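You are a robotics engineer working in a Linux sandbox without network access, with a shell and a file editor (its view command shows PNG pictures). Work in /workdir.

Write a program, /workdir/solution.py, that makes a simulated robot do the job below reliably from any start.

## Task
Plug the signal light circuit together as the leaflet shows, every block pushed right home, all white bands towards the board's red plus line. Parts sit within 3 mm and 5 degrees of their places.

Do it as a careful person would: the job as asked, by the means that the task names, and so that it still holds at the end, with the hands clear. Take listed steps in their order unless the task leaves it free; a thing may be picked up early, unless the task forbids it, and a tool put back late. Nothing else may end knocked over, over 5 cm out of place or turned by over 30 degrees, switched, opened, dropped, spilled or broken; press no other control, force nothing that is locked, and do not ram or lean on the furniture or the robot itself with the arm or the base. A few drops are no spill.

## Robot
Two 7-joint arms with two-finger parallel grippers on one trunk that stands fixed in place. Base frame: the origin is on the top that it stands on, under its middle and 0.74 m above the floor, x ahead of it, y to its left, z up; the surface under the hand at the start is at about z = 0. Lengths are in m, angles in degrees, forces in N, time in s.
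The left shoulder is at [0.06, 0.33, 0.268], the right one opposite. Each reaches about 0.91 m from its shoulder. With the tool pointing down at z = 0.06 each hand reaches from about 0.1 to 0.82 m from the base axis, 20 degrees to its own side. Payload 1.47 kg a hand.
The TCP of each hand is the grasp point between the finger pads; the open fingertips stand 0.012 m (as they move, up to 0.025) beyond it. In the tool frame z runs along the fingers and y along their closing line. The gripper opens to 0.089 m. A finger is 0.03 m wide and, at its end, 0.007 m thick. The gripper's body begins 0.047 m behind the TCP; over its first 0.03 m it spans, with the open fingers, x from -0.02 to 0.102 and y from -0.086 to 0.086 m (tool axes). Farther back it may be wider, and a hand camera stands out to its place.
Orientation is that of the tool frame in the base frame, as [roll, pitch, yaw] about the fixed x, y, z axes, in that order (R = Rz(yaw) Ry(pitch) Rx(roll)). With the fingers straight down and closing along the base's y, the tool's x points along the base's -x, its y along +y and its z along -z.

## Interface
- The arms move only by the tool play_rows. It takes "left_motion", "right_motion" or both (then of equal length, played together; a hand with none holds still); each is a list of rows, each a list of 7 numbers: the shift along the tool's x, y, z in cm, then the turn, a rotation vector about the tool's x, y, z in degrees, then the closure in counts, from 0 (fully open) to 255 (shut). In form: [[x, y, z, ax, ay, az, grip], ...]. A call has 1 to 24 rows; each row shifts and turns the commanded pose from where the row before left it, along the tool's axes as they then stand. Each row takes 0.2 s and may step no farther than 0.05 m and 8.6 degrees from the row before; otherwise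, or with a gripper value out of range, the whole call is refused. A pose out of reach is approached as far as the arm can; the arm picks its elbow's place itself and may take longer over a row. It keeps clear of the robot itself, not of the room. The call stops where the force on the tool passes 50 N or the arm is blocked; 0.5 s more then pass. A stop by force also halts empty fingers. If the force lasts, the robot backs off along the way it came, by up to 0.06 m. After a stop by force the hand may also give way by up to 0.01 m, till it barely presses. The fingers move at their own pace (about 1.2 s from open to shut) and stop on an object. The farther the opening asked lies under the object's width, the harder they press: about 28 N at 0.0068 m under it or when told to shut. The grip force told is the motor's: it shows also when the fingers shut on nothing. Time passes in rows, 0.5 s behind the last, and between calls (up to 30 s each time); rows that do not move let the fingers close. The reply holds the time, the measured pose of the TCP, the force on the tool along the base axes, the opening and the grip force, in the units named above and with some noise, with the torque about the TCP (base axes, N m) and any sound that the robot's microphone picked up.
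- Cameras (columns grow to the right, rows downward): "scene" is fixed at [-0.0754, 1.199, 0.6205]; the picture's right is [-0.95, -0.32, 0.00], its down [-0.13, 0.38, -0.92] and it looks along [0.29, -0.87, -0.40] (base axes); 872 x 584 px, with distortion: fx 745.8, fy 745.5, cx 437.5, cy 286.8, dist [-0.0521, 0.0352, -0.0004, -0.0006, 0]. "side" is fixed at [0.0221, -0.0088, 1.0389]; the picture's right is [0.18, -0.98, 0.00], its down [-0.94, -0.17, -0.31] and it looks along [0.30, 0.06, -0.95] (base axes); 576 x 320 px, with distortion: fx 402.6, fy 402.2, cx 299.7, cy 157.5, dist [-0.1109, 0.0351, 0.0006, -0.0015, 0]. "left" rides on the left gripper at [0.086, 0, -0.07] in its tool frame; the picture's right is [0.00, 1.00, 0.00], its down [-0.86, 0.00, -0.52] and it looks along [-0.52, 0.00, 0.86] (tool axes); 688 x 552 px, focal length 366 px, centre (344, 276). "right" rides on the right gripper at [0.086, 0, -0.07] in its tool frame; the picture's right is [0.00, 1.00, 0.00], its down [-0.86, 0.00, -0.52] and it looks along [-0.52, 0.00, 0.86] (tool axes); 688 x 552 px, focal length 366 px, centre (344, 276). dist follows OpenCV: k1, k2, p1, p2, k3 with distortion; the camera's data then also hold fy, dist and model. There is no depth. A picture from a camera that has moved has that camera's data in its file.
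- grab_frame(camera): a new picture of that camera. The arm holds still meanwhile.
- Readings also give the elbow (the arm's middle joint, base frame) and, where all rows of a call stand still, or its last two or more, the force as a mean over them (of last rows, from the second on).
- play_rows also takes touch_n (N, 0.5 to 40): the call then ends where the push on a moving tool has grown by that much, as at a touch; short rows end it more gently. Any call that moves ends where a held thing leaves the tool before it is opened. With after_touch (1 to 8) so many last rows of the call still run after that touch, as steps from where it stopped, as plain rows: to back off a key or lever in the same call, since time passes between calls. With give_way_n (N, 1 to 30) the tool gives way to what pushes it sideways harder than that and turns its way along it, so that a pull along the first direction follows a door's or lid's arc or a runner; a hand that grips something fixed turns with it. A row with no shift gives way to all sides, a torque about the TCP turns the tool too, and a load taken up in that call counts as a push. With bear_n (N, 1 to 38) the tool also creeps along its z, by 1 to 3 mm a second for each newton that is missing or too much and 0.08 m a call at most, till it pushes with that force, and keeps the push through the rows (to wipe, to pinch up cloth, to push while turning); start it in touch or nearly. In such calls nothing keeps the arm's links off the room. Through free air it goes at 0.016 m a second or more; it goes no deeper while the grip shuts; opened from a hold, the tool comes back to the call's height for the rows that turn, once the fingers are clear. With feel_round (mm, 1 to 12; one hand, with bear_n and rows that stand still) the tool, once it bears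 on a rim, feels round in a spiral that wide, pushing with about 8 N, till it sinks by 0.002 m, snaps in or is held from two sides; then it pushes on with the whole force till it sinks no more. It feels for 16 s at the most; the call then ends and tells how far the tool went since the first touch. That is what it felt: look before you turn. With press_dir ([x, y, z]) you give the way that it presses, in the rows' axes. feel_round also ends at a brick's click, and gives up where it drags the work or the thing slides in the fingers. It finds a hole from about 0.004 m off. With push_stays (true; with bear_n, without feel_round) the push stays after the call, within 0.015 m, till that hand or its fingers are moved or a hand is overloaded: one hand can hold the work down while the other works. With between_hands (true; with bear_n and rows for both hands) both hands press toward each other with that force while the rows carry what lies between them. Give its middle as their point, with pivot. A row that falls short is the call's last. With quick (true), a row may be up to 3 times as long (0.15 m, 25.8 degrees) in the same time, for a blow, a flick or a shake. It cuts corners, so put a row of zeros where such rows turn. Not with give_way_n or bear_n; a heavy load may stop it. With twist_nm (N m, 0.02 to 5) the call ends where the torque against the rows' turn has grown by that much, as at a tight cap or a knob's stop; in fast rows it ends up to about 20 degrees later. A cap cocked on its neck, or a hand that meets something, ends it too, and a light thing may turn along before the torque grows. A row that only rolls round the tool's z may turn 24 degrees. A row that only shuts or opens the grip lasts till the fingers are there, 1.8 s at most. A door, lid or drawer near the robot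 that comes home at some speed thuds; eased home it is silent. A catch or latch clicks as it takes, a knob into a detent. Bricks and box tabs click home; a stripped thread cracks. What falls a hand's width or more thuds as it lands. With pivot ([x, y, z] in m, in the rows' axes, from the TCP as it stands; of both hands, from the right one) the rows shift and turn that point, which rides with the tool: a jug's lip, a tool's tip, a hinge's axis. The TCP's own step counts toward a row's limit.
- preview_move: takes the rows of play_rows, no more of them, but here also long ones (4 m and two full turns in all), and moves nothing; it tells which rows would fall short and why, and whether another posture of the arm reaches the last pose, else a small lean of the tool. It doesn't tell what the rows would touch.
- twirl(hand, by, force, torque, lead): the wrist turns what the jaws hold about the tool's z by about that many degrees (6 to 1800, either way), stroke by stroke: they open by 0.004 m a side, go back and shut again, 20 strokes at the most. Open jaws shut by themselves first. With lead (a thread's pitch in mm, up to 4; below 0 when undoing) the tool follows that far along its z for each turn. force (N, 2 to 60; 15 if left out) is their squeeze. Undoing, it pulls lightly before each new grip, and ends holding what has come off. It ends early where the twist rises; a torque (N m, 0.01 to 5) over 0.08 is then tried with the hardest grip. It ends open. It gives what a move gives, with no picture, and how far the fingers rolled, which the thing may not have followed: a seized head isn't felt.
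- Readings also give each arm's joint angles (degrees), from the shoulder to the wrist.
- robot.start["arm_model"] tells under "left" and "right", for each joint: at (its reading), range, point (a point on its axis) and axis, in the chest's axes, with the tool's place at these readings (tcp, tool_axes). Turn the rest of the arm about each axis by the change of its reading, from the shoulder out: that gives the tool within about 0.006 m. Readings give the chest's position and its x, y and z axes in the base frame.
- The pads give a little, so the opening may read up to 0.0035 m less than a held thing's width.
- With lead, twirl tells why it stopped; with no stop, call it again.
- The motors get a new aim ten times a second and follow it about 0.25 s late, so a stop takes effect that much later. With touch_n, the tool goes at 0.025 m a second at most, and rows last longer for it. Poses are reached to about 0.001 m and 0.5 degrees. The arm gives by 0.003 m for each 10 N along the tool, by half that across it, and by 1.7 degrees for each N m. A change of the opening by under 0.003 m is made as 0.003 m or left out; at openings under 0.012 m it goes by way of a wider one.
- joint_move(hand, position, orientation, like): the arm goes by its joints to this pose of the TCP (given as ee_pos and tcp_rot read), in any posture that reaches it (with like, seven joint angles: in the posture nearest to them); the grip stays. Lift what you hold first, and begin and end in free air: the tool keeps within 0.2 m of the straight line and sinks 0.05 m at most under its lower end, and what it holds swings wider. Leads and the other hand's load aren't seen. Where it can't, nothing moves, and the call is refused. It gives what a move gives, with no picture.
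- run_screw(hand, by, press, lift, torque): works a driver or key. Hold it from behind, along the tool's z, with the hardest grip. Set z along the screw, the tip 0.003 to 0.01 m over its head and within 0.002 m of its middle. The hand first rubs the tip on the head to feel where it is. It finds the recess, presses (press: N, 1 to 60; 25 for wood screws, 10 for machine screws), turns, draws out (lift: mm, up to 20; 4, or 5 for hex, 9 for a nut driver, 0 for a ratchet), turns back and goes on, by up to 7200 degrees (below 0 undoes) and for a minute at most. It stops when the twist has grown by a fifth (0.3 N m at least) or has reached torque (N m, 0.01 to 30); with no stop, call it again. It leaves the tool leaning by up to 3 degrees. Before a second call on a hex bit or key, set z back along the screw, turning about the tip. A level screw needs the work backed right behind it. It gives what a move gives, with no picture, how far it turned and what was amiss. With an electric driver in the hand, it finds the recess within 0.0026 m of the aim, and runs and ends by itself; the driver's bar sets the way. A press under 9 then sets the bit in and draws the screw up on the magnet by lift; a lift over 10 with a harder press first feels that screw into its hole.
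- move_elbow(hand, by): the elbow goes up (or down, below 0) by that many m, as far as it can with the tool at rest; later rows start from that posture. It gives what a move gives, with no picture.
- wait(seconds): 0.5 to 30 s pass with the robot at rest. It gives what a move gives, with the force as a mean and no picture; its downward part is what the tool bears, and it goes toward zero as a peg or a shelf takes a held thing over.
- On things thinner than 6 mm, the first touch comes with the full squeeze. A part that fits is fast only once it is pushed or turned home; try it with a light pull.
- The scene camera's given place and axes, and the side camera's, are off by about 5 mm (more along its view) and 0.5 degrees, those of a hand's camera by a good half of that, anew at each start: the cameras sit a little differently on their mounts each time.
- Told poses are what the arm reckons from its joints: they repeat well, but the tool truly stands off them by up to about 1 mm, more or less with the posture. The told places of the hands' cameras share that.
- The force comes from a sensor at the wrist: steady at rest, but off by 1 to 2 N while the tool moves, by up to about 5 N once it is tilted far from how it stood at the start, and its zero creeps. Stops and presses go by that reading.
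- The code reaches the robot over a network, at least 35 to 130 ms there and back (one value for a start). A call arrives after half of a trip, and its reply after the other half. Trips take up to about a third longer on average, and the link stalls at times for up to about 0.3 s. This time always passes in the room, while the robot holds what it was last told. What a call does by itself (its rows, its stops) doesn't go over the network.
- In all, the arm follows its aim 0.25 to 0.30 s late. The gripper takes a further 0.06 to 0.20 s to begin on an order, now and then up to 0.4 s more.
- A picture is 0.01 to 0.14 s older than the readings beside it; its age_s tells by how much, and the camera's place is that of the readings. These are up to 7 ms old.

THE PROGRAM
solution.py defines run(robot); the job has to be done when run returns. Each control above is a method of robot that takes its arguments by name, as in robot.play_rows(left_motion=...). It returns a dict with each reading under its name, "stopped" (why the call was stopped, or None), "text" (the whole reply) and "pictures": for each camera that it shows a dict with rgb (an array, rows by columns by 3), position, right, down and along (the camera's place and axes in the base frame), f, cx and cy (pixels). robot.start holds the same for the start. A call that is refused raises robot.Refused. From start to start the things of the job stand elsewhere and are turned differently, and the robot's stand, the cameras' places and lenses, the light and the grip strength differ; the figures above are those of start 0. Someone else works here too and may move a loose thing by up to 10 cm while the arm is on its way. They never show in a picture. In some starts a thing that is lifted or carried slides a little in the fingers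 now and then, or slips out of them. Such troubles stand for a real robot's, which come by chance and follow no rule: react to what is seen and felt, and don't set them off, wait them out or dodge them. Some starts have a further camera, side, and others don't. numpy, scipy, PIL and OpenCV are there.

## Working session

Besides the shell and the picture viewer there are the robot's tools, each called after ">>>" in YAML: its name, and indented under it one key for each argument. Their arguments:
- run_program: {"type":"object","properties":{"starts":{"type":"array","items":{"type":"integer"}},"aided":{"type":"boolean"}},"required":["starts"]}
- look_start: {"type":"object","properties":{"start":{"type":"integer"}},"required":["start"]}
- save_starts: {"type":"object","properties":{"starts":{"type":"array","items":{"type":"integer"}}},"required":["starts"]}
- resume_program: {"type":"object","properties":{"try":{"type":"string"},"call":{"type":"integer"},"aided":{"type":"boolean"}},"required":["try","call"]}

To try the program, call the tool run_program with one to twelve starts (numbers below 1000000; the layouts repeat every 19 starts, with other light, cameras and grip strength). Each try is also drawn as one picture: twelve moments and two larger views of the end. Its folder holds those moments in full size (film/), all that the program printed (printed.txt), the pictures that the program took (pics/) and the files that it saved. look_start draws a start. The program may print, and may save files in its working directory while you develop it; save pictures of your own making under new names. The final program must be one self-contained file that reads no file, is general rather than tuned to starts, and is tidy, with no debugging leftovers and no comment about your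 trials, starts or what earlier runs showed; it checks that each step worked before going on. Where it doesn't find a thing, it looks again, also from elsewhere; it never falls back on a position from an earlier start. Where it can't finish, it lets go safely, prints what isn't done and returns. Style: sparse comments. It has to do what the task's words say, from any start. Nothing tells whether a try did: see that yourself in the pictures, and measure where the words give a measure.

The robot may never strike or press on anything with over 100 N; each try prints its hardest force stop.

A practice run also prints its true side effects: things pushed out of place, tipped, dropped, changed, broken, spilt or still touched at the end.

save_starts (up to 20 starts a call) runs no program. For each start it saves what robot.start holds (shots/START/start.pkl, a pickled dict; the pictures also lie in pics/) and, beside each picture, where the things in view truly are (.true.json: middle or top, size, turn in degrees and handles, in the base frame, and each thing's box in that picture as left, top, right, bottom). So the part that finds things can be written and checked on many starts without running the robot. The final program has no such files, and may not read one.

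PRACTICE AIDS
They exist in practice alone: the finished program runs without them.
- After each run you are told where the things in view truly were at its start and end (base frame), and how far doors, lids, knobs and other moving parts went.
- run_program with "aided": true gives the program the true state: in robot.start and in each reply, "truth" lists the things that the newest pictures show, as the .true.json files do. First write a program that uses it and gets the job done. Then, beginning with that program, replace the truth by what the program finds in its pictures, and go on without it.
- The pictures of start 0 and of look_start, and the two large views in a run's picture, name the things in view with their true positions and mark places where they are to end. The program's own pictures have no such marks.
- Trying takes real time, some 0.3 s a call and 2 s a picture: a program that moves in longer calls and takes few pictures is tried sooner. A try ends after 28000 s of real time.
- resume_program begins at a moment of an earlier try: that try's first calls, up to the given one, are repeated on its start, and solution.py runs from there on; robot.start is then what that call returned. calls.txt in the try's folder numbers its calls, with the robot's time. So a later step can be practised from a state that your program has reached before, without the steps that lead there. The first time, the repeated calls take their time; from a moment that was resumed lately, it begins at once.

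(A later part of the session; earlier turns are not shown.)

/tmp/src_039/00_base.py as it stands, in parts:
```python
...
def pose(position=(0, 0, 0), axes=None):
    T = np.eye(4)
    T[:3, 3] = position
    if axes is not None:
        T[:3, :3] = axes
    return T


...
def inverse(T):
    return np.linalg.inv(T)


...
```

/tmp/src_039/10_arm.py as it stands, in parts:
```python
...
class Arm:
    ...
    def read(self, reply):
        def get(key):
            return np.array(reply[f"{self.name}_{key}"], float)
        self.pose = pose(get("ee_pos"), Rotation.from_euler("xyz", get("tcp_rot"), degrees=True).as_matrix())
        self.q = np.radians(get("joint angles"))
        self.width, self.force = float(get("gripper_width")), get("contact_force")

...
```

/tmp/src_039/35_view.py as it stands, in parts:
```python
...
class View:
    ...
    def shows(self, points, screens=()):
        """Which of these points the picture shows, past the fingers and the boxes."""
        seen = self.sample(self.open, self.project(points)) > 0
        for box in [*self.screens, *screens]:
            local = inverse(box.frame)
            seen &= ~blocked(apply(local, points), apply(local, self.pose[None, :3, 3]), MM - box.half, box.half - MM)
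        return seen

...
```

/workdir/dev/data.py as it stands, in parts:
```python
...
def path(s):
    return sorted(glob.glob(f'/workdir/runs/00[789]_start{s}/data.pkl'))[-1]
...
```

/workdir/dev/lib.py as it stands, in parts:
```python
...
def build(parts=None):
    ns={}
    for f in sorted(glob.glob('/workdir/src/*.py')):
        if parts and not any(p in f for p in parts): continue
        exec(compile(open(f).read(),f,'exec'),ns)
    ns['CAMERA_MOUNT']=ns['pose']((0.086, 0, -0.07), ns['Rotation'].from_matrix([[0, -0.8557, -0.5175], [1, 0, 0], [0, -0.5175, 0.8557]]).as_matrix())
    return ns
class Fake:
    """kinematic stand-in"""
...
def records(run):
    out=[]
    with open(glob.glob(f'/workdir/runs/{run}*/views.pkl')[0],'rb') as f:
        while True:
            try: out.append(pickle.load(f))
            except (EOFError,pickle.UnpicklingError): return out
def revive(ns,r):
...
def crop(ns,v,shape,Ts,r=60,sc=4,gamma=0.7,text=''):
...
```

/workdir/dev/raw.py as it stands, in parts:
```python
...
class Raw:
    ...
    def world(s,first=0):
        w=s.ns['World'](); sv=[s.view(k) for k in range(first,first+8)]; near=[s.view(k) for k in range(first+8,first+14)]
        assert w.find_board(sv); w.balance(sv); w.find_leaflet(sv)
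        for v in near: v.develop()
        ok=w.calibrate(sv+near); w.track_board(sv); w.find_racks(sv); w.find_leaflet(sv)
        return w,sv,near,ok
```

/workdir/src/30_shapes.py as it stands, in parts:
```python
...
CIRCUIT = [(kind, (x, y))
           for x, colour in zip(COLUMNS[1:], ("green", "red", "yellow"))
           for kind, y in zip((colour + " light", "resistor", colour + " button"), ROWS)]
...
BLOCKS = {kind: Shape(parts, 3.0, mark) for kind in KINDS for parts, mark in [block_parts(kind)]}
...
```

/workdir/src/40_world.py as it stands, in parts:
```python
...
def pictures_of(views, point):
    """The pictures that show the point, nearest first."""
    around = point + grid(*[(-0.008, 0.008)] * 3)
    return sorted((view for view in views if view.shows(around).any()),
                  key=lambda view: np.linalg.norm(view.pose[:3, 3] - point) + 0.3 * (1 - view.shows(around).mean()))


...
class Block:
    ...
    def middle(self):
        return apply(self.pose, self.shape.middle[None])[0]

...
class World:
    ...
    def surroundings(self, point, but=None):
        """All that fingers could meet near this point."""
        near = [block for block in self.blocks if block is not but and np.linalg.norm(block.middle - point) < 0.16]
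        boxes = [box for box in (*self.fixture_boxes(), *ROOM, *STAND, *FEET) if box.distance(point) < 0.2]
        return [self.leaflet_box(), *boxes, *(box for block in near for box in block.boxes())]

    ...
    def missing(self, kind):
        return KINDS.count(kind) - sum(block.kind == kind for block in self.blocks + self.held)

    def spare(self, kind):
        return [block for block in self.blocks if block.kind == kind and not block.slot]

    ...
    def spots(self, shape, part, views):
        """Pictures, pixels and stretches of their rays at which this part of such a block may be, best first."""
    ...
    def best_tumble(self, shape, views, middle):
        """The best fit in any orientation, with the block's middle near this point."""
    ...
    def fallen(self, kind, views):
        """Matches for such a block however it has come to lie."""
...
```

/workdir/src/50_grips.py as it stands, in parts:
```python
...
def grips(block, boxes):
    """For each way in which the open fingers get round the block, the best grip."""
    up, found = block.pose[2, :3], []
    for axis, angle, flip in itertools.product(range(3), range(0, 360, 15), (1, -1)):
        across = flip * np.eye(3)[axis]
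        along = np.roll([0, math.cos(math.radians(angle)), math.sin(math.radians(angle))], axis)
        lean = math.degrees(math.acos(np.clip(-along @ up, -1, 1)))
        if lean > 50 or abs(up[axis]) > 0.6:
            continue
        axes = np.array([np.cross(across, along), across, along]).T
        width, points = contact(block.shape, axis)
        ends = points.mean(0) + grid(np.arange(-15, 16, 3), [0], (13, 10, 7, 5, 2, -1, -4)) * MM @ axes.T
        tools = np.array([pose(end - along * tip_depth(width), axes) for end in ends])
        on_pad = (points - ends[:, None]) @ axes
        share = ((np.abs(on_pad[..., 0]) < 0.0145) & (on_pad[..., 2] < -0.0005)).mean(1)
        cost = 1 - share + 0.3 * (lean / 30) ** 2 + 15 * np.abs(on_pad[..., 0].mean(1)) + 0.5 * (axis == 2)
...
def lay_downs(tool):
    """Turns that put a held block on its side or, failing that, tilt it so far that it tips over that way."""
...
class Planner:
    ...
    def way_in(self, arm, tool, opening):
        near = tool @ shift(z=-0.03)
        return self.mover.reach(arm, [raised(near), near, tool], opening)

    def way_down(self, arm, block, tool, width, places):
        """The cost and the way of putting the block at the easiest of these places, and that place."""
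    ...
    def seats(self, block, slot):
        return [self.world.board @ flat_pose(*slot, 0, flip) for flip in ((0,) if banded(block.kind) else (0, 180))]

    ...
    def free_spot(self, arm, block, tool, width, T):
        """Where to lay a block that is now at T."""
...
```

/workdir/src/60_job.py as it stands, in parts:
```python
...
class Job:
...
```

```bash
cd /workdir; cat dev/lib.py; cat src/35_view.py; cat /tmp/r164.py
```

```text
import glob,pickle,numpy as np,sys,json
def build(parts=None):
    ns={}
    for f in sorted(glob.glob('/workdir/src/*.py')):
        if parts and not any(p in f for p in parts): continue
        exec(compile(open(f).read(),f,'exec'),ns)
    ns['CAMERA_MOUNT']=ns['pose']((0.086, 0, -0.07), ns['Rotation'].from_matrix([[0, -0.8557, -0.5175], [1, 0, 0], [0, -0.5175, 0.8557]]).as_matrix())
    return ns
class Fake:
    """kinematic stand-in"""
    class Refused(Exception): pass
    def __init__(s,start,ns=None):
        s.start=pickle.load(open(f'/workdir/shots/{start}/start.pkl','rb'))
        s.start['truth']=json.load(open(f'/workdir/shots/{start}/pics/000_scene.true.json'))['things']
        s.ns=ns; s.log=[]; s.t=0
        if ns: s.arms={h:ns['Arm'](h,s.start) for h in ('left','right')}
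    def reply(s,text=''):
        from scipy.spatial.transform import Rotation as R
        r=dict(stopped=None,text=text,time=s.t)
        for h,a in s.arms.items():
            r[h+'_ee_pos']=a.pose[:3,3]; r[h+'_tcp_rot']=R.from_matrix(a.pose[:3,:3]).as_euler('xyz',degrees=True)
            r[h+'_joint angles']=np.degrees(a.q); r[h+'_contact_force']=np.zeros(3); r[h+'_gripper_width']=a.width
        return r
    def joint_move(s,hand,position,orientation,like):
        from scipy.spatial.transform import Rotation as R
        a=s.arms[hand]; s.t+=1.5+np.abs(np.radians(like)-a.q).max()*0.8; a.q=np.radians(like); a.pose=s.ns['pose'](position,R.from_euler('xyz',orientation,degrees=True).as_matrix())
        s.log.append((hand,'joint',np.round(like))); return s.reply()
    def play_rows(s,left_motion=None,right_motion=None,**o):
        text=''
        for h,rows in (('left',left_motion),('right',right_motion)):
            if rows is None: continue
            a=s.arms[h]
            for r in rows:
                a.pose=a.pose@s.ns['twist'](np.r_[np.array(r[:3])/100,np.radians(r[3:6])])
                Q,ok=a.solve(a.pose,a.q[None]); a.q=Q[0]; a.width=max(0.021,0.0893-0.000352*r[6])
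                if not ok[0]: text='short by'
            s.t+=0.5+0.2*len(rows); s.log.append((h,'rows',len(rows)))
        return s.reply(text)
    def grab_frame(s,camera): return dict(pictures={camera:dict(rgb=np.zeros((4,4,3),np.uint8))},truth=s.start['truth'])
class StubArm:
    def __init__(s,name): s.name=name; s.camera_error=np.eye(4); s.gains=np.ones(3); s.width=0.0887
def views_of(ns,d,arms=None):
    arms=arms or {h:StubArm(h) for h in ('left','right')}
    vs=[]
    for p in d['pics']:
        a=arms[p['hand']]; a.width=p['width']; a.pose=p['pose']; a.mount=ns['CAMERA_MOUNT']; v=ns['View'](p['pic'],a); v.rgb=p['pic']['rgb']; v.tag=p['tag']; vs.append(v)
    return arms,vs
def draw(ns,im,view,shape,T,col=(0,255,255),sc=1,off=(0,0)):
    import cv2
    keep,w,ch,_=ns['exposed'](shape,view,T,())
    keep=keep[shape.edge[keep]|(shape.part[keep]==shape.mark)&(shape.mark>0)]
    uv=(view.project(ns['apply'](T,shape.points[keep]))-off+0.5)*sc-0.5
    for u,v in uv: cv2.circle(im,(int(u*8),int(v*8)),4,col,-1,cv2.LINE_AA,3)

def calibrated(ns,s):
    import data,os
    d=data.load(s); f=f'/tmp/calib{s}.pkl'; w=ns['World']()
    if not os.path.exists(f):
        arms,vs=views_of(ns,d); sv=[v for v in vs if v.tag=='survey']
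        w.find_board(sv); w.calibrate(vs); w.find_racks(sv); w.find_leaflet(sv)
        pickle.dump((arms,w.fixtures,w.leaflet),open(f,'wb'))
    arms,w.fixtures,w.leaflet=pickle.load(open(f,'rb'))
    arms,vs=views_of(ns,d,arms)
    return d,w,arms,vs
def centre_of(ns,kind,T):
    top={'battery':64,'link':30}.get(kind,36 if 'light' in kind else 29)
    return ns['apply'](T,np.array([[0,0,(top-15)/2000]]))[0]

def records(run):
    out=[]
    with open(glob.glob(f'/workdir/runs/{run}*/views.pkl')[0],'rb') as f:
        while True:
            try: out.append(pickle.load(f))
            except (EOFError,pickle.UnpicklingError): return out
def revive(ns,r):
    import cv2
    arms={}
    for h,d in r['arms'].items():
        a=arms[h]=StubArm(h); a.__dict__.update(d)
    a=arms[r['hand']]; o=arms['left' if r['hand']=='right' else 'right']
    v=ns['View'](dict(rgb=cv2.imdecode(r['png'],1),f=r['f'],cx=r['centre'][0]+0.5,cy=r['centre'][1]+0.5),a,[b.moved(o.pose) for b in ns['gripper_boxes'](o.width)])
    v.rgb=v.picture
    w=ns['World'](); w.fixtures,w.leaflet=r['fixtures'],r['leaflet']
    for k,T,slot in r['blocks']:
        b=ns['Block'](k,T); b.slot=slot; w.blocks.append(b)
    return v,w,arms
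def crop(ns,v,shape,Ts,r=60,sc=4,gamma=0.7,text=''):
    import cv2
    c=v.project(ns['apply'](Ts[0],shape.middle[None]))[0].astype(int)
    c=np.clip(c,0,(v.width,v.height))
    im=cv2.copyMakeBorder(v.rgb,r,r,r,r,0)[c[1]:c[1]+2*r,c[0]:c[0]+2*r]
    im=cv2.resize((255*(im/255.)**gamma).astype(np.uint8),None,fx=sc,fy=sc,interpolation=cv2.INTER_CUBIC)
    for T,col in zip(Ts,((0,255,255),(255,0,255),(255,255,0))): draw(ns,im,v,shape,T,col,sc,c-r)
    cv2.putText(im,text,(3,14),0,0.45,(255,0,0),1)
    return im


# ---------------------------------------------------------------- seeing

def colour_table():
    """For each 6-bit RGB value, how well it fits each colour."""
    rgb = (grid(*[np.arange(64) * 4 + 2] * 3)[None] / 255).astype(np.float32)
    hue, saturation, value = cv2.cvtColor(rgb, cv2.COLOR_RGB2HSV)[0].T
    saturation, value = saturation * value / (value + 0.02), 255 * value
    table = []
    for (h0, h1, fade), *ranges in COLOURS.values():
        fit = np.clip(1 - (np.abs((hue - (h0 + h1) / 2 + 180) % 360 - 180) - (h1 - h0) / 2) / fade, 0, 1)
        for level, (low, high, fade) in zip((saturation, value), ranges):
            fit *= np.clip(1 - np.maximum(low - level, level - high) / fade, 0, 1)
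        table.append((255 * fit).astype(np.uint8))
    return np.array(table)


COLOUR_TABLE = colour_table()


def blocked(points, eye, low, high):
    """Which points a box hides from the eye; all in the box's axes."""
    ray = 1 / (eye - points + 1e-9)
    a, b = (low - points) * ray, (high - points) * ray
    enter, leave = np.minimum(a, b).max(-1), np.maximum(a, b).min(-1)
    return (leave > np.maximum(enter, 0)) & (enter < 1)


class View:
    """A picture of a hand's camera, as maps of colour fit, colour evidence and edge evidence."""

    def __init__(self, picture, arm, screens=()):
        self.arm, self.screens = arm, list(screens)
        self.told, self.opening = arm.pose @ arm.mount, arm.width
        self.f, self.centre = float(picture["f"]), np.array([picture["cx"], picture["cy"]], np.float32) - 0.5
        self.picture = picture["rgb"]
        self.height, self.width = self.picture.shape[:2]
        self.develop()

    def develop(self):
        """Apply what is known of the camera. The maps are large, so they are made only when needed."""
        self.balanced = cv2.GaussianBlur((self.picture * self.arm.gains).clip(0, 255).astype(np.uint8), (0, 0), 0.6)
        self.grey, self.open = self.balanced[..., 1].copy(), self.past_fingers()
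        for name in ("fits", "maps"):
            vars(self).pop(name, None)

    @cached_property
    def fits(self):
        r, g, b = (self.balanced.astype(np.int32) >> 2).transpose(2, 0, 1)
        return COLOUR_TABLE.take(r * 4096 + g * 64 + b, 1) * self.open

    @cached_property
    def maps(self):
        return np.array([(127.5 * layer * self.open + 128).clip(0, 255).astype(np.uint8) for layer in self.layers()])

    def colour(self, name):
        """How well each pixel fits the colour, from -1 to 1."""
        return self.fits[CHANNEL[name]].astype(np.float32) / 127.5 - 1

    def ink(self):
        """How much of a thin dark mark there is round each pixel, whatever the colour of the light."""
        ground = cv2.morphologyEx(self.grey, cv2.MORPH_CLOSE, np.ones((9, 9)))
        return cv2.GaussianBlur(np.minimum((ground - self.grey) / (ground + np.float32(20)), 0.4), (0, 0), 2)

    def layers(self):
        around = (int(self.f * 0.08 / max(self.told[2, 3] - 0.02, 0.1)),) * 2
        share = cv2.blur(self.open.astype(np.float32), around) + 1e-3
        for fit in self.fits:
            fit = fit.astype(np.float32) / 255
            yield fit - 0.4 - 0.6 * cv2.blur(fit, around) / share
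        light = np.log(cv2.GaussianBlur(self.balanced.astype(np.float32), (0, 0), 0.6) + 25)
        dx, dy = (cv2.Sobel(light, -1, *way, scale=1 / 8) for way in ((1, 0), (0, 1)))
        xx, xy, yy = (cv2.transform(a * b, np.full((1, 3), 1 / 3)) for a, b in ((dx, dx), (dx, dy), (dy, dy)))
        for angle in np.arange(EDGE_WAYS) * math.pi / EDGE_WAYS:
            c, s = math.cos(angle), math.sin(angle)
            along, across = c * c * xx + 2 * c * s * xy + s * s * yy, s * s * xx - 2 * c * s * xy + c * c * yy
            strength = np.sqrt(np.maximum(across - 2 * along, 0))
            yield 1.25 * strength / (strength + 0.035) - 0.25

    @property
    def pose(self):
        return self.told @ self.arm.camera_error

    def past_fingers(self):
        mask = np.zeros((self.height, self.width), np.uint8)
        mask[2:-22, 2:-2] = 1
        eye = inverse(self.arm.mount @ self.arm.camera_error)
        for box in gripper_boxes(self.opening)[:10]:
            points = apply(eye, box.skin(0.01))
            corners = self.pixels(points[points[:, 2] > 0.02])
            if len(corners):
                hull = cv2.convexHull(corners.astype(np.int32))
                cv2.fillConvexPoly(mask, hull, 0)
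                cv2.polylines(mask, [hull], True, 0, 5)
        return mask

    def pixels(self, seen):
        return seen[..., :2] * (self.f / np.maximum(seen[..., 2:], 1e-3)) + self.centre

    def project(self, points):
        return self.pixels(apply(inverse(self.pose), points))

    def ray(self, pixel):
        return self.pose[:3, :3] @ np.r_[(pixel - self.centre) / self.f, 1]

    def sample(self, stack, pixels, channel=0):
        u = pixels[..., 0].clip(0, self.width - 1)
        v = pixels[..., 1].clip(0, self.height - 1) + self.height * channel
        u, v = (np.atleast_2d(a).astype(np.float32) for a in (u, v))
        return cv2.remap(stack.reshape(-1, self.width), u, v, cv2.INTER_LINEAR).reshape(pixels.shape[:-1])

    def shows(self, points, screens=()):
        """Which of these points the picture shows, past the fingers and the boxes."""
        seen = self.sample(self.open, self.project(points)) > 0
        for box in [*self.screens, *screens]:
            local = inverse(box.frame)
            seen &= ~blocked(apply(local, points), apply(local, self.pose[None, :3, 3]), MM - box.half, box.half - MM)
        return seen

    def sight(self, shape, poses, pick=slice(None)):
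        """For each pose, the weight of the shape's points in the picture and the map to read for them."""
        relative = (inverse(self.pose) @ poses).astype(np.float32)
        eye = inverse(relative)[:, None, :3, 3]
        points, ways, edge = shape.points[pick], shape.ways[pick], shape.edge[pick]
        back = eye - points
        facing = (back * ways).sum(-1) / np.sqrt((back * back).sum(-1))
        weight = shape.sizes[pick] * np.where(edge, np.sqrt(np.maximum(1 - facing ** 2, 0)), np.maximum(facing, 0))
        for low, high in shape.cores[:2]:
            weight *= ~blocked(points, eye, low, high)
        run = self.pixels(apply(relative, points + MM * ways)) - self.pixels(apply(relative, points))
        way = np.round(np.arctan2(run[..., 1], run[..., 0]) * EDGE_WAYS / math.pi).astype(int) % EDGE_WAYS
        return weight, np.where(edge, len(COLOURS) + way, shape.channel[pick])

    def evidence(self, points, poses, channel):
        pixels = self.pixels(apply((inverse(self.pose) @ poses).astype(np.float32), points))
        return (self.sample(self.maps, pixels, channel).astype(np.float32) - 128) / 127.5

    def clear_of(self, board, mark, screens):
        return self.shows(apply(board, patch(mark, 0.006, 0.006).reshape(-1, 3)), screens).all()

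    def landmarks(self, board, reach, screens=()):
        """The board's printed marks that are found within reach of their places, and their pixels."""
        found = []
        for mark, template in zip(LANDMARKS, PRINTS):
            area = apply(board, patch(mark, 0.0068 + reach, PRINT_STEP))
            if not self.clear_of(board, mark, screens):
                continue
            match = cv2.matchTemplate(-self.sample(self.grey, self.project(area)).astype(np.float32),
                                      template, cv2.TM_CCOEFF_NORMED)
            _, best, _, (u, v) = cv2.minMaxLoc(match)
            if best > 0.75 and 0 < min(u, v) and max(u, v) < len(match) - 1:
                peak = [k + (a - c) / (2 * (a - 2 * b + c) - 1e-9)
                        for k, (a, b, c) in ((u, match[v, u - 1:u + 2]), (v, match[v - 1:v + 2, u]))]
                place = np.r_[mark + (np.array(peak) - (len(match) - 1) / 2) * PRINT_STEP, 0]
                found.append((*mark, 0, *self.project(apply(board, place[None]))[0]))
        return np.array(found).reshape(-1, 5)


def exposed(shape, view, T, screens):
    weight, channel = (a[0] for a in view.sight(shape, T[None]))
    whole = weight.sum()
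    keep = np.flatnonzero(weight > 0)
    keep = keep[view.shows(apply(T, shape.points[keep]), screens)]
    return keep, weight[keep], channel[keep], whole


def refine(shape, views, T, spread, axes=None, screens=(), rounds=6, count=120, faces=1.0):
    """The pose near T that fits the pictures best. The spread, in mm and degrees, is 0 for what stays."""
    random = np.random.default_rng(1)
    pivot = pose(apply(T, shape.middle[None])[0], axes)
    scale = np.asarray(spread) * np.repeat([MM, math.pi / 180], 3)
    mean, width = np.zeros(6), np.eye(6)
    for k in range(rounds):
        if k % 3 == 0:
            seen = [(view, *exposed(shape, view, pivot @ twist(mean * scale) @ inverse(pivot) @ T, screens))
                    for view in views]
        steps = mean + np.vstack([np.zeros(6), random.normal(size=(count, 6)) @ width])
        poses = pivot @ twist(steps * scale) @ inverse(pivot) @ T
        scores = -2.0 * (steps ** 2 * (scale > 0)).sum(1)
        for view, keep, weight, channel, _ in seen:
            if len(keep):
                evidence = view.evidence(shape.points[keep], poses, channel)
                scores += evidence @ np.where(shape.edge[keep], weight, faces * weight)
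        best = steps[np.argsort(-scores)[:count // 10]]
        mean = np.average(best, 0, np.linspace(1, 0.2, len(best)))
        width = np.linalg.cholesky(np.cov(best.T) + 0.15 * width.T @ width + 1e-6 * np.eye(6)).T
    return pivot @ twist(mean * scale) @ inverse(pivot) @ T


class Match:
    """How well a shape at a pose agrees with pictures."""

    def __init__(self, shape, views, T, screens=()):
        self.pose, self.score, self.shown = T, 0.0, 0.0
        sums, weights = np.zeros((2, len(shape.boxes) + 1))
        for view in views:
            keep, weight, channel, whole = exposed(shape, view, T, screens)
            if not len(keep):
                continue
            evidence = view.evidence(shape.points[keep], T[None], channel)[0]
            fit = view.sample(view.fits, view.project(apply(T, shape.points[keep])), shape.channel[keep].clip(0)) / 255
            group = np.where(shape.edge[keep], len(shape.boxes), shape.part[keep])
            sums += np.bincount(group, weight * np.where(shape.edge[keep], evidence, fit), len(sums))
            weights += np.bincount(group, weight, len(sums))
            self.score += float(evidence @ weight)
            self.shown += weight.sum() / whole
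        self.edges = sums[-1] / (weights[-1] + 1e-6)
        self.body, self.mark = (sums[[0, shape.mark]] + 8) / (weights[[0, shape.mark]] + 16)
        self.rate = self.score / (weights.sum() + 1e-6)

    @property
    def likely(self):
        return self.shown > 0.5 and self.mark > 0.25 and (self.edges > 0.24 and self.body > 0.4
                                                          or self.edges > 0.4 and self.body > 0.2)

    @property
    def fair(self):
        """Enough for a block that is expected there: glare or shade may dull one of its colours."""
        dull, bright = sorted((self.body, self.mark))
        return self.likely or self.shown > 0.5 and bright > 0.4 and self.edges > (0.33 if dull > 0.1 else 0.4)

    @property
    def sure(self):
        return self.likely and self.edges > 0.36 and self.body > 0.65 and self.mark > 0.38
import sys,time; sys.path.insert(0,'/workdir/dev')
from raw import *
np.set_printoptions(precision=3,suppress=True,linewidth=200)
ns=build(); r=Raw(ns,'039_start164'); w,sv,near,ok=r.world(); print(ok,w.board[:3,3],len(ns['TUMBLES']),[len(s.points) for s in ns['BLOCKS'].values()])
globals().update({k:ns[k] for k in ('Match','BLOCKS','pictures_of','RESTS')})
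ims=[]
def d(m): return 'up %s e%.2f b%.2f m%.2f s%.2f score %.0f rate %.3f'%(m.pose[2,:3],m.edges,m.body,m.mark,m.shown,m.score,m.rate)
for first,extra in (('098',None),('137','130'),('194',None),('248',None),('301',None),('354',None)):
    i=[int(n.split('_')[0]) for n in r.names].index(int(first))
    vs=[r.view(k) for k in range(i,i+8)]+([r.view(extra,0.033)] if extra else [])
    w.blocks=[]; w.find_blocks(vs); print(first,len(w.blocks))
    b=w.spare('green light')[0]; w.blocks.remove(b)
    nv=pictures_of(vs,b.middle)[:4]; print('  level',d(Match(b.shape,nv,b.pose,w.screens(b))))
    t=time.time(); M=list(w.fallen('green light',vs))
    for m in M: print('  fallen',m.pose[:3,3],d(m))
    print('  time',time.time()-t)
    ims.append(np.hstack([crop(ns,v,b.shape,[M[0].pose],r=45,sc=2,text=v.name) for v in (nv*2)[:4]]))
cv2.imwrite('/tmp/m2.png',np.vstack([np.hstack(ims[k:k+2]) for k in (0,2,4)]))
```

```bash
cd /workdir; cat > /tmp/a0.py <<'E'
import sys; sys.path.insert(0,'/workdir/dev')
from lib import *
import cv2
np.set_printoptions(precision=3,suppress=True,linewidth=200)
ns=build(); R=records('041_start0')
ims=[]
r=R[227]; v,w,arms=revive(ns,r); b=w.spare('fuse')[0]
print(b.pose, [t for t in r['truth'] if 'fuse' in str(t)])
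for i in list(range(219,228)):
    v,_,_=revive(ns,R[i])
    if v.shows(b.middle[None]).all(): ims.append(crop(ns,v,b.shape,[b.pose],r=50,sc=3,text=str(i)))
for i in (228,229,238,239,248,249):
    v,w,arms=revive(ns,R[i]); a=arms['right']
    ims.append(crop(ns,v,b.shape,[a.pose@a.hold],r=75,sc=2,text=str(i)))
while len(ims)%4: ims.append(0*ims[0])
cv2.imwrite('/tmp/m.png',np.vstack([np.hstack(ims[k:k+4]) for k in range(0,len(ims),4)])[...,::-1])
E
OMP_NUM_THREADS=1 python3 /tmp/a0.py
```

```text
[[-0.038 -0.999 -0.036  0.347]
 [ 0.198  0.028 -0.98   0.289]
 [ 0.979 -0.045  0.197  0.008]
 [ 0.     0.     0.     1.   ]] [{'name': 'fuse block', 'centre': [0.346, 0.273, 0.018], 'size': [0.021, 0.036, 0.044], 'yaw': -90.0, 'tilt': 130, 'foot_top_z': [-0.004, 0.04]}]
```

View /tmp/m.png

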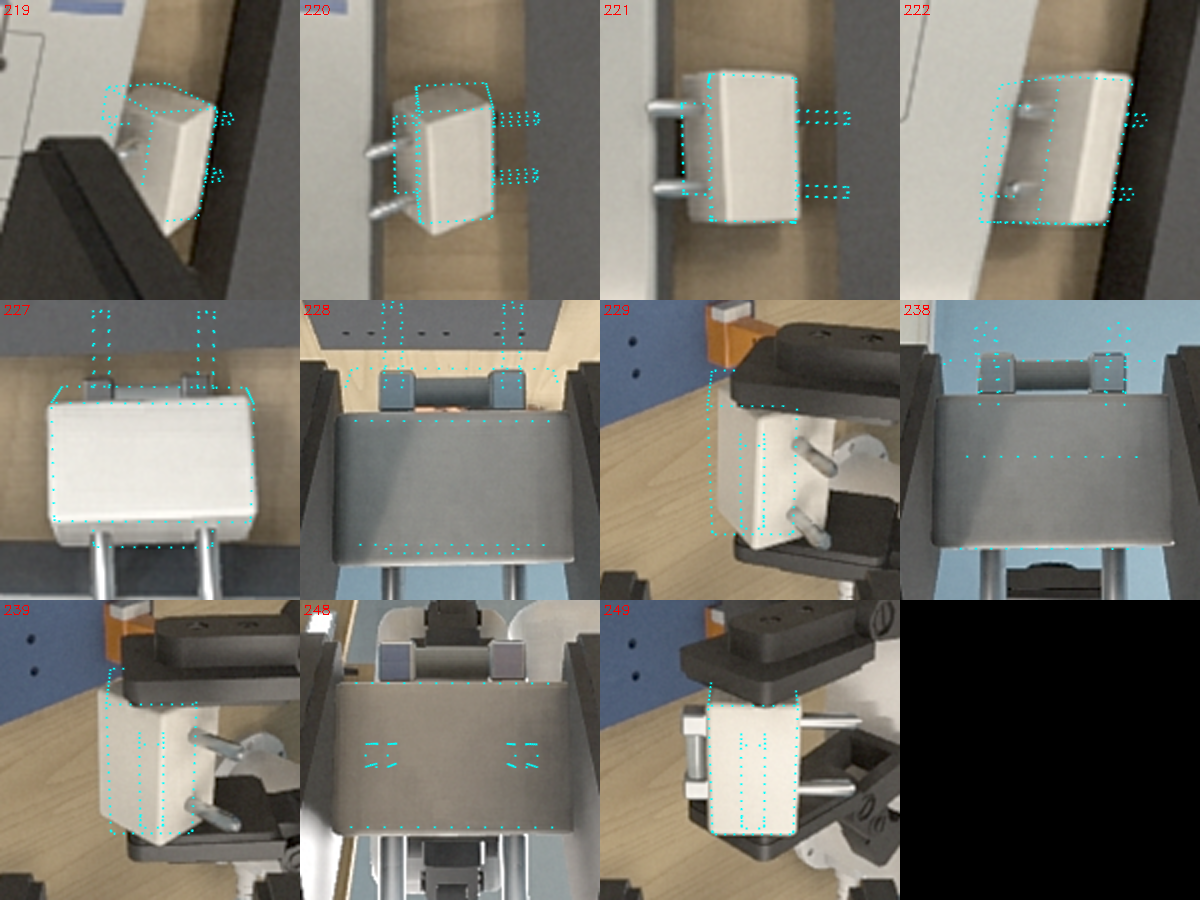

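```bash
cd /workdir; cat > /tmp/a1.py <<'E'
import sys; sys.path.insert(0,'/workdir/dev')
from lib import *
import cv2
np.set_printoptions(precision=3,suppress=True,linewidth=200)
ns=build()
ims=[]
for run,kind,at in (('041_start17','red light',None),('041_start9','red light',None),('041_start3','yellow button',(0.126,-0.119,0.022))):
    R=records(run)
    print(run,len(R),[t for t in R[-1]['truth'] if kind in t['name']])
    T=None
    for r in R[::-1]:
        c=[b for b in r['blocks'] if b[0]==kind and not b[2]]
        if c and at is None: T=c[0][1]; break
    if T is None: T=ns['pose'](np.array(at)-(0,0,.011))
    print(T)
    sh=ns['BLOCKS'][kind]; mid=ns['apply'](T,sh.middle[None]); row=[]; seen=[]
    for r in R[::-1][:24]:
        v,_,_=revive(ns,r)
        if v.shows(mid).all() and all(np.linalg.norm(v.pose[:3,3]-p)>0.02 for p in seen):
            seen.append(v.pose[:3,3]); row.append((np.linalg.norm(v.pose[:3,3]-mid),crop(ns,v,sh,[T],r=75,sc=2,text=str(r['i']))))
    row=[x[1] for x in sorted(row,key=lambda x:x[0])][:4]
    while len(row)<4: row.append(np.zeros((300,300,3),np.uint8))
    ims.append(np.hstack(row))
cv2.imwrite('/tmp/m.png',np.vstack(ims)[...,::-1])
E
OMP_NUM_THREADS=1 python3 /tmp/a1.py; grep -h "TROUBLE" runs/0[23]*/log.txt | awk '{$1="";$2="";print}' | sed 's/\(red\|green\|yellow\) //; s/left\|right/X/' | sort | uniq -c | sort -rn | head -30
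```

```text
041_start17 173 [{'name': 'red light block', 'centre': [0.458, -0.152, 0.024], 'size': [0.021, 0.036, 0.051], 'yaw': 40.0, 'tilt': 96, 'foot_top_z': [0.002, 0.047]}]
[[ 0.56   0.607 -0.565  0.464]
 [ 0.503  0.293  0.813 -0.161]
 [ 0.659 -0.739 -0.141  0.025]
 [ 0.     0.     0.     1.   ]]
041_start9 155 [{'name': 'red light block', 'centre': [0.318, -0.089, 0.015], 'size': [0.021, 0.036, 0.051], 'yaw': -62.0, 'tilt': 57, 'foot_top_z': [-0.008, 0.038]}]
[[ 0.256  0.885  0.389  0.313]
 [-0.452  0.465 -0.761 -0.08 ]
 [-0.854  0.019  0.52   0.009]
 [ 0.     0.     0.     1.   ]]
041_start3 418 [{'name': 'yellow button block', 'centre': [0.126, -0.119, 0.022], 'size': [0.021, 0.036, 0.044], 'yaw': -21.0, 'tilt': 150, 'foot_top_z': [-0.006, 0.05]}]
[[ 1.     0.     0.     0.126]
 [ 0.     1.     0.    -0.119]
 [ 0.     0.     1.     0.011]
 [ 0.     0.     0.     1.   ]]
     20   TROUBLE survey the board was not found
      7   TROUBLE take the X hand's goal is out of reach
      4   TROUBLE take the resistor is not where it was
      4   TROUBLE take the X hand did not get hold of the light
      3   TROUBLE take the battery is not where it was
      3   TROUBLE take the X hand did not get hold of the resistor
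      3   TROUBLE hand_over the X arm found no way to the other hand
      2   TROUBLE take the X hand met something
      2   TROUBLE take the X hand did not get hold of the battery
      1   TROUBLE take the X hand did not get hold of the button
      1   TROUBLE plug the resistor is not in the X hand
      1   TROUBLE plug the button met something above the board
      1   TROUBLE plug the board is not where it was
      1   TROUBLE drag the light is not where it was
      1   TROUBLE drag the fingertips did not meet the light
```

View /tmp/m.png

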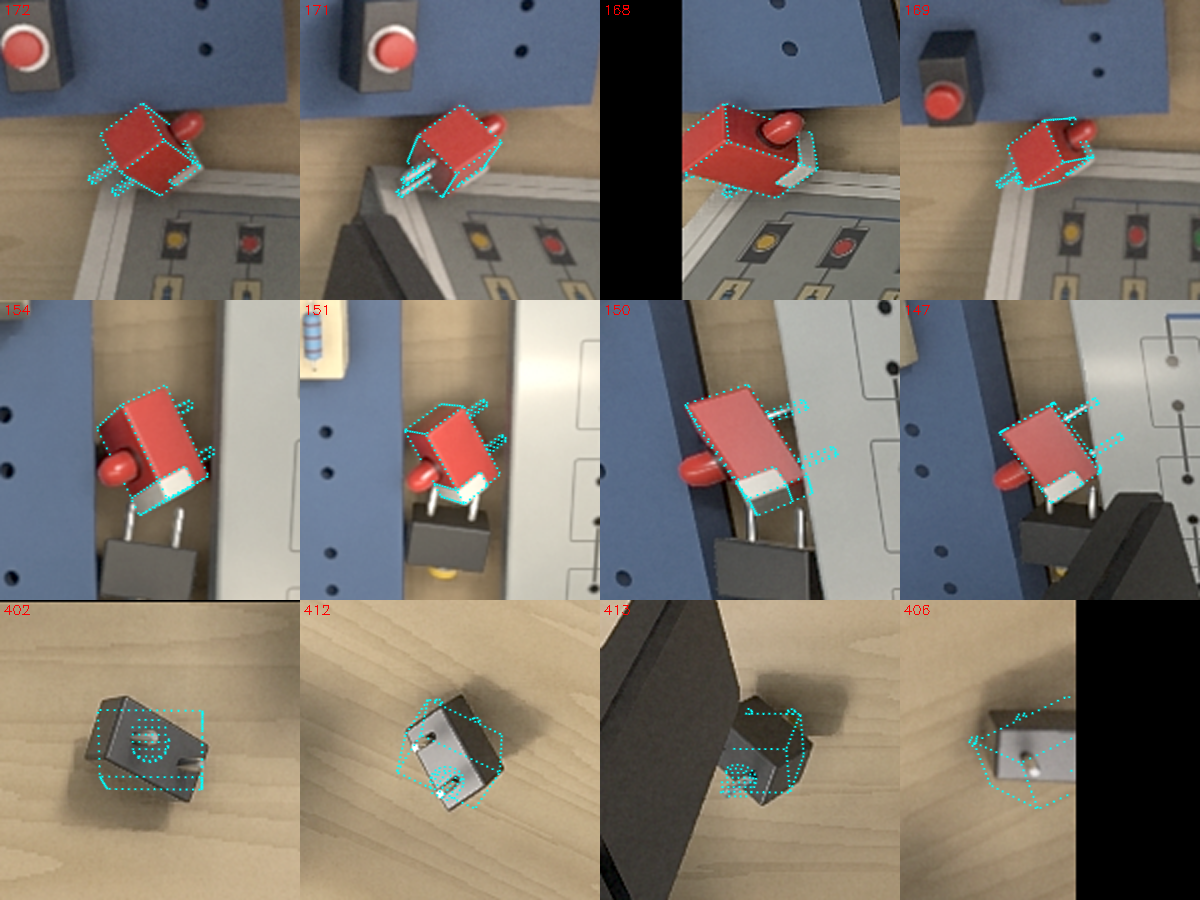

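```bash
cd /workdir; cat /tmp/p164.py; cat > /tmp/a2.py <<'E'
import sys,time; sys.path.insert(0,'/workdir/dev')
from lib import *
import cv2
np.set_printoptions(precision=3,suppress=True,linewidth=200)
ns=build(); globals().update({k:ns[k] for k in ('Match','BLOCKS','pictures_of','RESTS')})
def d(m): return 'at %s up %s e%.2f b%.2f m%.2f s%.2f score %.0f rate %.3f'%(m.pose[:3,3],m.pose[2,:3],m.edges,m.body,m.mark,m.shown,m.score,m.rate)
R=records('041_start3')
print([ (r['i'],r['n']) for r in R[-22:]])
vs=[revive(ns,r)[0] for r in R[-20:]]; _,w,_=revive(ns,R[-1])
print([k for k in BLOCKS if w.missing(k)])
for m in w.fallen('yellow button',vs): print(d(m))
sh=BLOCKS['yellow button']
import itertools
for v,p,l in itertools.islice(w.spots(sh,0,vs),60): print(vs.index(v),p,l[2],end=' | ')
mid=np.array([.126,-.119,.018]); m=w.best_tumble(sh,pictures_of(vs,mid)[:4],mid); print('\ndirect',d(m))
E
OMP_NUM_THREADS=1 python3 /tmp/a2.py
```

```text
import sys,time; sys.path.insert(0,'/workdir/dev')
from raw import *
np.set_printoptions(precision=3,suppress=True,linewidth=200)
ns=build(); globals().update(ns); r=Raw(ns,'039_start164'); w,sv,near,ok=r.world()
i=[int(n.split('_')[0]) for n in r.names].index(354)
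w.find_blocks([r.view(k) for k in range(i,i+8)])
pickle.dump((w.fixtures,w.leaflet,[(b.kind,b.pose) for b in w.blocks]),open('/tmp/w164.pkl','wb'))
J=Job(Fake(12,ns)); J.world.fixtures,J.world.leaflet,J.world.blocks=w.fixtures,w.leaflet,w.blocks
b=w.spare('green light')[0]; print(b.pose); slot=CIRCUIT[0][1]
for g in grips(b,w.surroundings(b.middle)):
    T=b.pose@g.tool; out=[]
    for arm in J.arms:
        way=J.planner.way_in(arm,T,g.opening)
        then=way and (J.planner.way_down(arm,b,g.tool,g.width,J.planner.seats(b,slot)) if g.use=='plug' else J.planner.free_spot(arm,b,g.tool,g.width,b.pose))
        out.append((way and round(way.cost,1),then and round(then[0],1)))
    print(g.use,round(g.cost,1),g.width,T[:3,2],T[:3,0],out)
p=J.planner.pick([b],slot); print(p and (p.cost,p.grip.use))
[(396, 1530), (397, 1533), (398, 1538), (399, 1541), (400, 1544), (401, 1547), (402, 1550), (403, 1553), (404, 1556), (405, 1560), (406, 1563), (407, 1566), (408, 1569), (409, 1572), (410, 1575), (411, 1579), (412, 1583), (413, 1586), (414, 1589), (415, 1592), (416, 1595), (417, 1599)]
['yellow button']
at [0.271 0.265 0.031] up [ 0.508 -0.173 -0.844] e0.02 b0.99 m0.50 s3.33 score 983 rate 0.171
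at [0.414 0.214 0.029] up [ 0.122 -0.573 -0.81 ] e-0.06 b0.99 m0.50 s2.66 score 269 rate 0.065
at [0.415 0.26  0.035] up [ 0.239 -0.212 -0.948] e-0.00 b0.97 m0.50 s3.13 score 654 rate 0.144
at [0.276 0.172 0.037] up [-0.195 -0.28  -0.94 ] e0.11 b0.99 m0.50 s3.98 score 983 rate 0.171
4 [326.  79.] [ 0.128 -0.115  0.02 ] | 5 [618.  67.] [ 0.119 -0.127  0.02 ] | 15 [227. 436.] [ 0.119 -0.123  0.02 ] | 19 [448. 421.] [0.418 0.155 0.02 ] | 0 [34. 76.] [ 0.126 -0.124  0.02 ] | 16 [109. 398.] [ 0.272 -0.169  0.02 ] | 10 [473. 329.] [0.275 0.279 0.02 ] | 1 [ 85. 242.] [0.248 0.108 0.02 ] | 2 [43. 29.] [0.256 0.109 0.02 ] | 1 [116. 393.] [0.389 0.108 0.02 ] | 8 [242. 333.] [0.266 0.167 0.02 ] | 5 [533. 245.] [ 0.249 -0.168  0.02 ] | 2 [54. 84.] [0.29  0.108 0.02 ] | 10 [658. 411.] [0.29 0.11 0.02] | 6 [566.  23.] [ 0.252 -0.168  0.02 ] | 2 [ 88. 255.] [0.417 0.108 0.02 ] | 6 [531. 256.] [ 0.418 -0.168  0.02 ] | 8 [122. 379.] [0.282 0.271 0.02 ] | 18 [393. 203.] [ 0.29  -0.171  0.02 ] | 5 [523. 312.] [ 0.307 -0.167  0.02 ] | 2 [598. 220.] [0.391 0.52  0.02 ] | 13 [379. 269.] [ 0.368 -0.012  0.02 ] | 16 [  5. 280.] [ 0.386 -0.168  0.02 ] | 12 [189. 125.] [0.246 0.107 0.02 ] | 3 [205. 185.] [ 0.363 -0.009  0.02 ] | 1 [229. 425.] [0.424 0.209 0.02 ] | 9 [505. 277.] [0.253 0.106 0.02 ] | 18 [635. 310.] [ 0.361 -0.004  0.02 ] | 0 [471. 427.] [0.426 0.218 0.02 ] | 1 [282. 427.] [0.427 0.259 0.02 ] | 9 [535.  25.] [0.41  0.105 0.02 ] | 4 [606. 418.] [0.414 0.147 0.02 ] | 0 [555. 269.] [0.272 0.274 0.02 ] | 9 [527.  94.] [0.372 0.105 0.02 ] | 3 [595.  47.] [0.271 0.276 0.02 ] | 7 [644. 262.] [0.423 0.146 0.02 ] | 12 [470. 169.] [0.272 0.276 0.02 ] | 2 [131.  39.] [0.262 0.169 0.02 ] | 7 [461. 153.] [ 0.338 -0.014  0.02 ] | 7 [373. 230.] [ 0.397 -0.079  0.02 ] | 7 [687. 114.] [0.31  0.151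 0.02 ] | 10 [586. 392.] [0.275 0.171 0.02 ] | 1 [166. 258.] [0.262 0.172 0.02 ] | 12 [429. 393.] [0.428 0.26  0.02 ] | 9 [513. 212.] [0.299 0.106 0.02 ] | 9 [270. 250.] [0.275 0.273 0.02 ] | 0 [408. 422.] [0.42  0.158 0.02 ] | 2 [277. 272.] [0.433 0.262 0.02 ] | 9 [417. 261.] [0.265 0.17  0.02 ] | 0 [543. 329.] [0.326 0.271 0.02 ] | 11 [266.  63.] [0.272 0.282 0.02 ] | 2 [286.  53.] [0.272 0.278 0.02 ] | 6 [539. 199.] [ 0.372 -0.169  0.02 ] | 12 [290. 385.] [0.422 0.159 0.02 ] | 1 [292. 266.] [0.269 0.275 0.02 ] | 6 [334. 240.] [ 0.405 -0.329  0.02 ] | 3 [414. 261.] [0.425 0.156 0.02 ] | 12 [296. 151.] [0.261 0.17  0.02 ] | 8 [119. 123.] [0.427 0.151 0.02 ] | 18 [537. 291.] [ 0.347 -0.073  0.02 ] | 
direct at [ 0.127 -0.116  0.027] up [-0.02   0.505 -0.863] e0.50 b0.67 m0.41 s4.00 score 1710 rate 0.282
```

```bash
cd /workdir; tail -30 runs/041_start0/log.txt | cut -c1-200; cat > /tmp/a3.py <<'E'
import sys,time; sys.path.insert(0,'/workdir/dev')
from lib import *
np.set_printoptions(precision=3,suppress=True,linewidth=200)
ns=build(); globals().update(ns)
R=records('041_start0'); v,w,arms=revive(ns,R[-1]); a=arms['right']
J=Job(Fake(0,ns)); J.world.fixtures,J.world.leaflet,J.world.blocks=w.fixtures,w.leaflet,w.blocks
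b=Block('fuse',a.pose@a.hold); tool=inverse(a.hold); print(tool)
print(len(lay_downs(tool)))
arm=J.mover.arms['right']
t=time.time(); d=J.planner.free_spot(arm,b,tool,0.036,b.pose); print(d and d[2],time.time()-t)
for run,kind in (('041_start17','red light'),('041_start9','red light')):
    R=records(run)
    r=next(r for r in R[::-1] if any(b[0]==kind and not b[2] for b in r['blocks'])); v,w,arms=revive(ns,r)
    J=Job(Fake(int(run[9:]),ns)); J.world.fixtures,J.world.leaflet,J.world.blocks=w.fixtures,w.leaflet,w.blocks
    b=w.spare(kind)[0]; slot=CIRCUIT[3][1]
    src=open('/workdir/src/50_grips.py').read().replace('lean > 50 or abs(up[axis]) > 0.6','lean > 65 or abs(up[axis]) > 0.87')
    exec(src,ns); globals().update(ns); print(run)
    for g in grips(b,w.surroundings(b.middle)):
        T=b.pose@g.tool; out=[]
        for arm in J.arms:
            way=J.planner.way_in(arm,T,g.opening)
            then=way and (J.planner.way_down(arm,b,g.tool,g.width,J.planner.seats(b,slot)) if g.use=='plug' else J.planner.free_spot(arm,b,g.tool,g.width,b.pose))
            out.append((way and round(way.cost,1),then and round(then[0],1)))
        print(g.use,round(g.cost,1),g.width,T[:3,2],T[:3,0],out)
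E
OMP_NUM_THREADS=1 python3 /tmp/a3.py
```

```text
1600 2488.9   joint left [0.32  0.074 0.294] [ 35 -40  -8 153  44  53   4] off 0.0 0.0331 
1604 2491.2  hold right [358, 359] [-0.  -0.   0.6 -0.   0.  -0. ] e0.38 b0.48 m0.48 s1.58
1605 2493.8   rows left 2 [-0.06 -0.04  4.46 -0.1   0.14  0.  ] 160 {'touch_n': 6} -> [0.3193, 0.0424, 0.2614] [-0.2, 0.7, 0.1] 0.0331 
1605 2493.8   err left [-0.1  0.1 -0.3] ang 0.30 tilt 45
1606 2495.8   rows left 4 [-0.  0.  3.  0.  0.  0.] 160 {'touch_n': 6} -> [0.32, 0.0265, 0.2458] [0.4, 1.7, 0.6] 0.0328 stopped in row 4 (left hand): the force on the tool changed by as much as was as
1607 2499.2   rows left 7 [ 0.06  0.04 -6.7   0.1  -0.14 -0.  ] 160 {'touch_n': 10} -> [0.3203, 0.0742, 0.2935] [-0.1, 0.5, 0.2] 0.0331 
1607 2499.2   err left [ 0.3  0.7 -0. ] ang 0.22 tilt 45
1607 2499.2 TROUBLE hand_over the left hand met something
1607 2499.2 recover
1608 2500.3 survey fuse 
1609 2502.1   rows left 1 [0. 0. 0. 0. 0. 0.] 0 {} -> [0.3202, 0.0739, 0.2933] [-0.3, 0.8, 0.2] 0.0884 
1610 2505.0   joint right [ 0.313 -0.194  0.236] [ 19 -17   7 131   3  88  26] off 0.0 0.036 
1611 2508.7   joint left [0.255 0.1   0.22 ] [  42  -24    0  140   11   75 -142] off 1.0 0.0884 
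1614 2511.3   joint left [0.255 0.32  0.22 ] [  35  -49  -26  152  -14   89 -158] off 0.0 0.0884 
1617 2514.2   joint left [0.415 0.32  0.22 ] [  59  -16  -53  126  -11   79 -168] off 2.0 0.0884 
1620 2517.2   joint left [0.415 0.1   0.22 ] [  36    2   -7  114    8   77 -154] off 8.0 0.0884 
1623 2522.6   joint right [ 0.255 -0.1    0.22 ] [  42  -24    0  140   11   75 -142] off 1.0 0.036 
1626 2525.8   joint right [ 0.255 -0.32   0.22 ] [  32  -48  -24  152  -13   88 -160] off 0.0 0.036 
1629 2529.3   joint right [ 0.415 -0.32   0.22 ] [  59  -16  -54  126  -11   79 -168] off 2.0 0.036 
1632 2531.9   joint left [0.395 0.154 0.231] [  31  -16   -6  132    5   66 -154] off 0.0 0.0884 
1633 2534.4   joint right [ 0.415 -0.1    0.22 ] [  35    2   -7  114    8   77 -154] off 12.0 0.036 
1635 2535.5  board 360 True [ 0.  -1.1  0.   0.   0.   0.3]
1635 2535.5  found 360 11 missing [] 1s
1635 2535.5 put_down right
1635 2535.5 TROUBLE put_down there is no place to put the fuse down
1635 2535.5 recover
1636 2539.8 put_down right
1636 2539.8 TROUBLE put_down there is no place to put the fuse down
1636 2539.8 recover
1637 2540.9 END real 4174
[[-0.702  0.    -0.712  0.01 ]
 [-0.    -1.    -0.     0.   ]
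 [-0.712 -0.     0.702 -0.002]
 [ 0.     0.     0.     1.   ]]
24
None 0.10691690444946289
<function run at 0x7f83264402c0>
<function run at 0x7f83264402c0>
```

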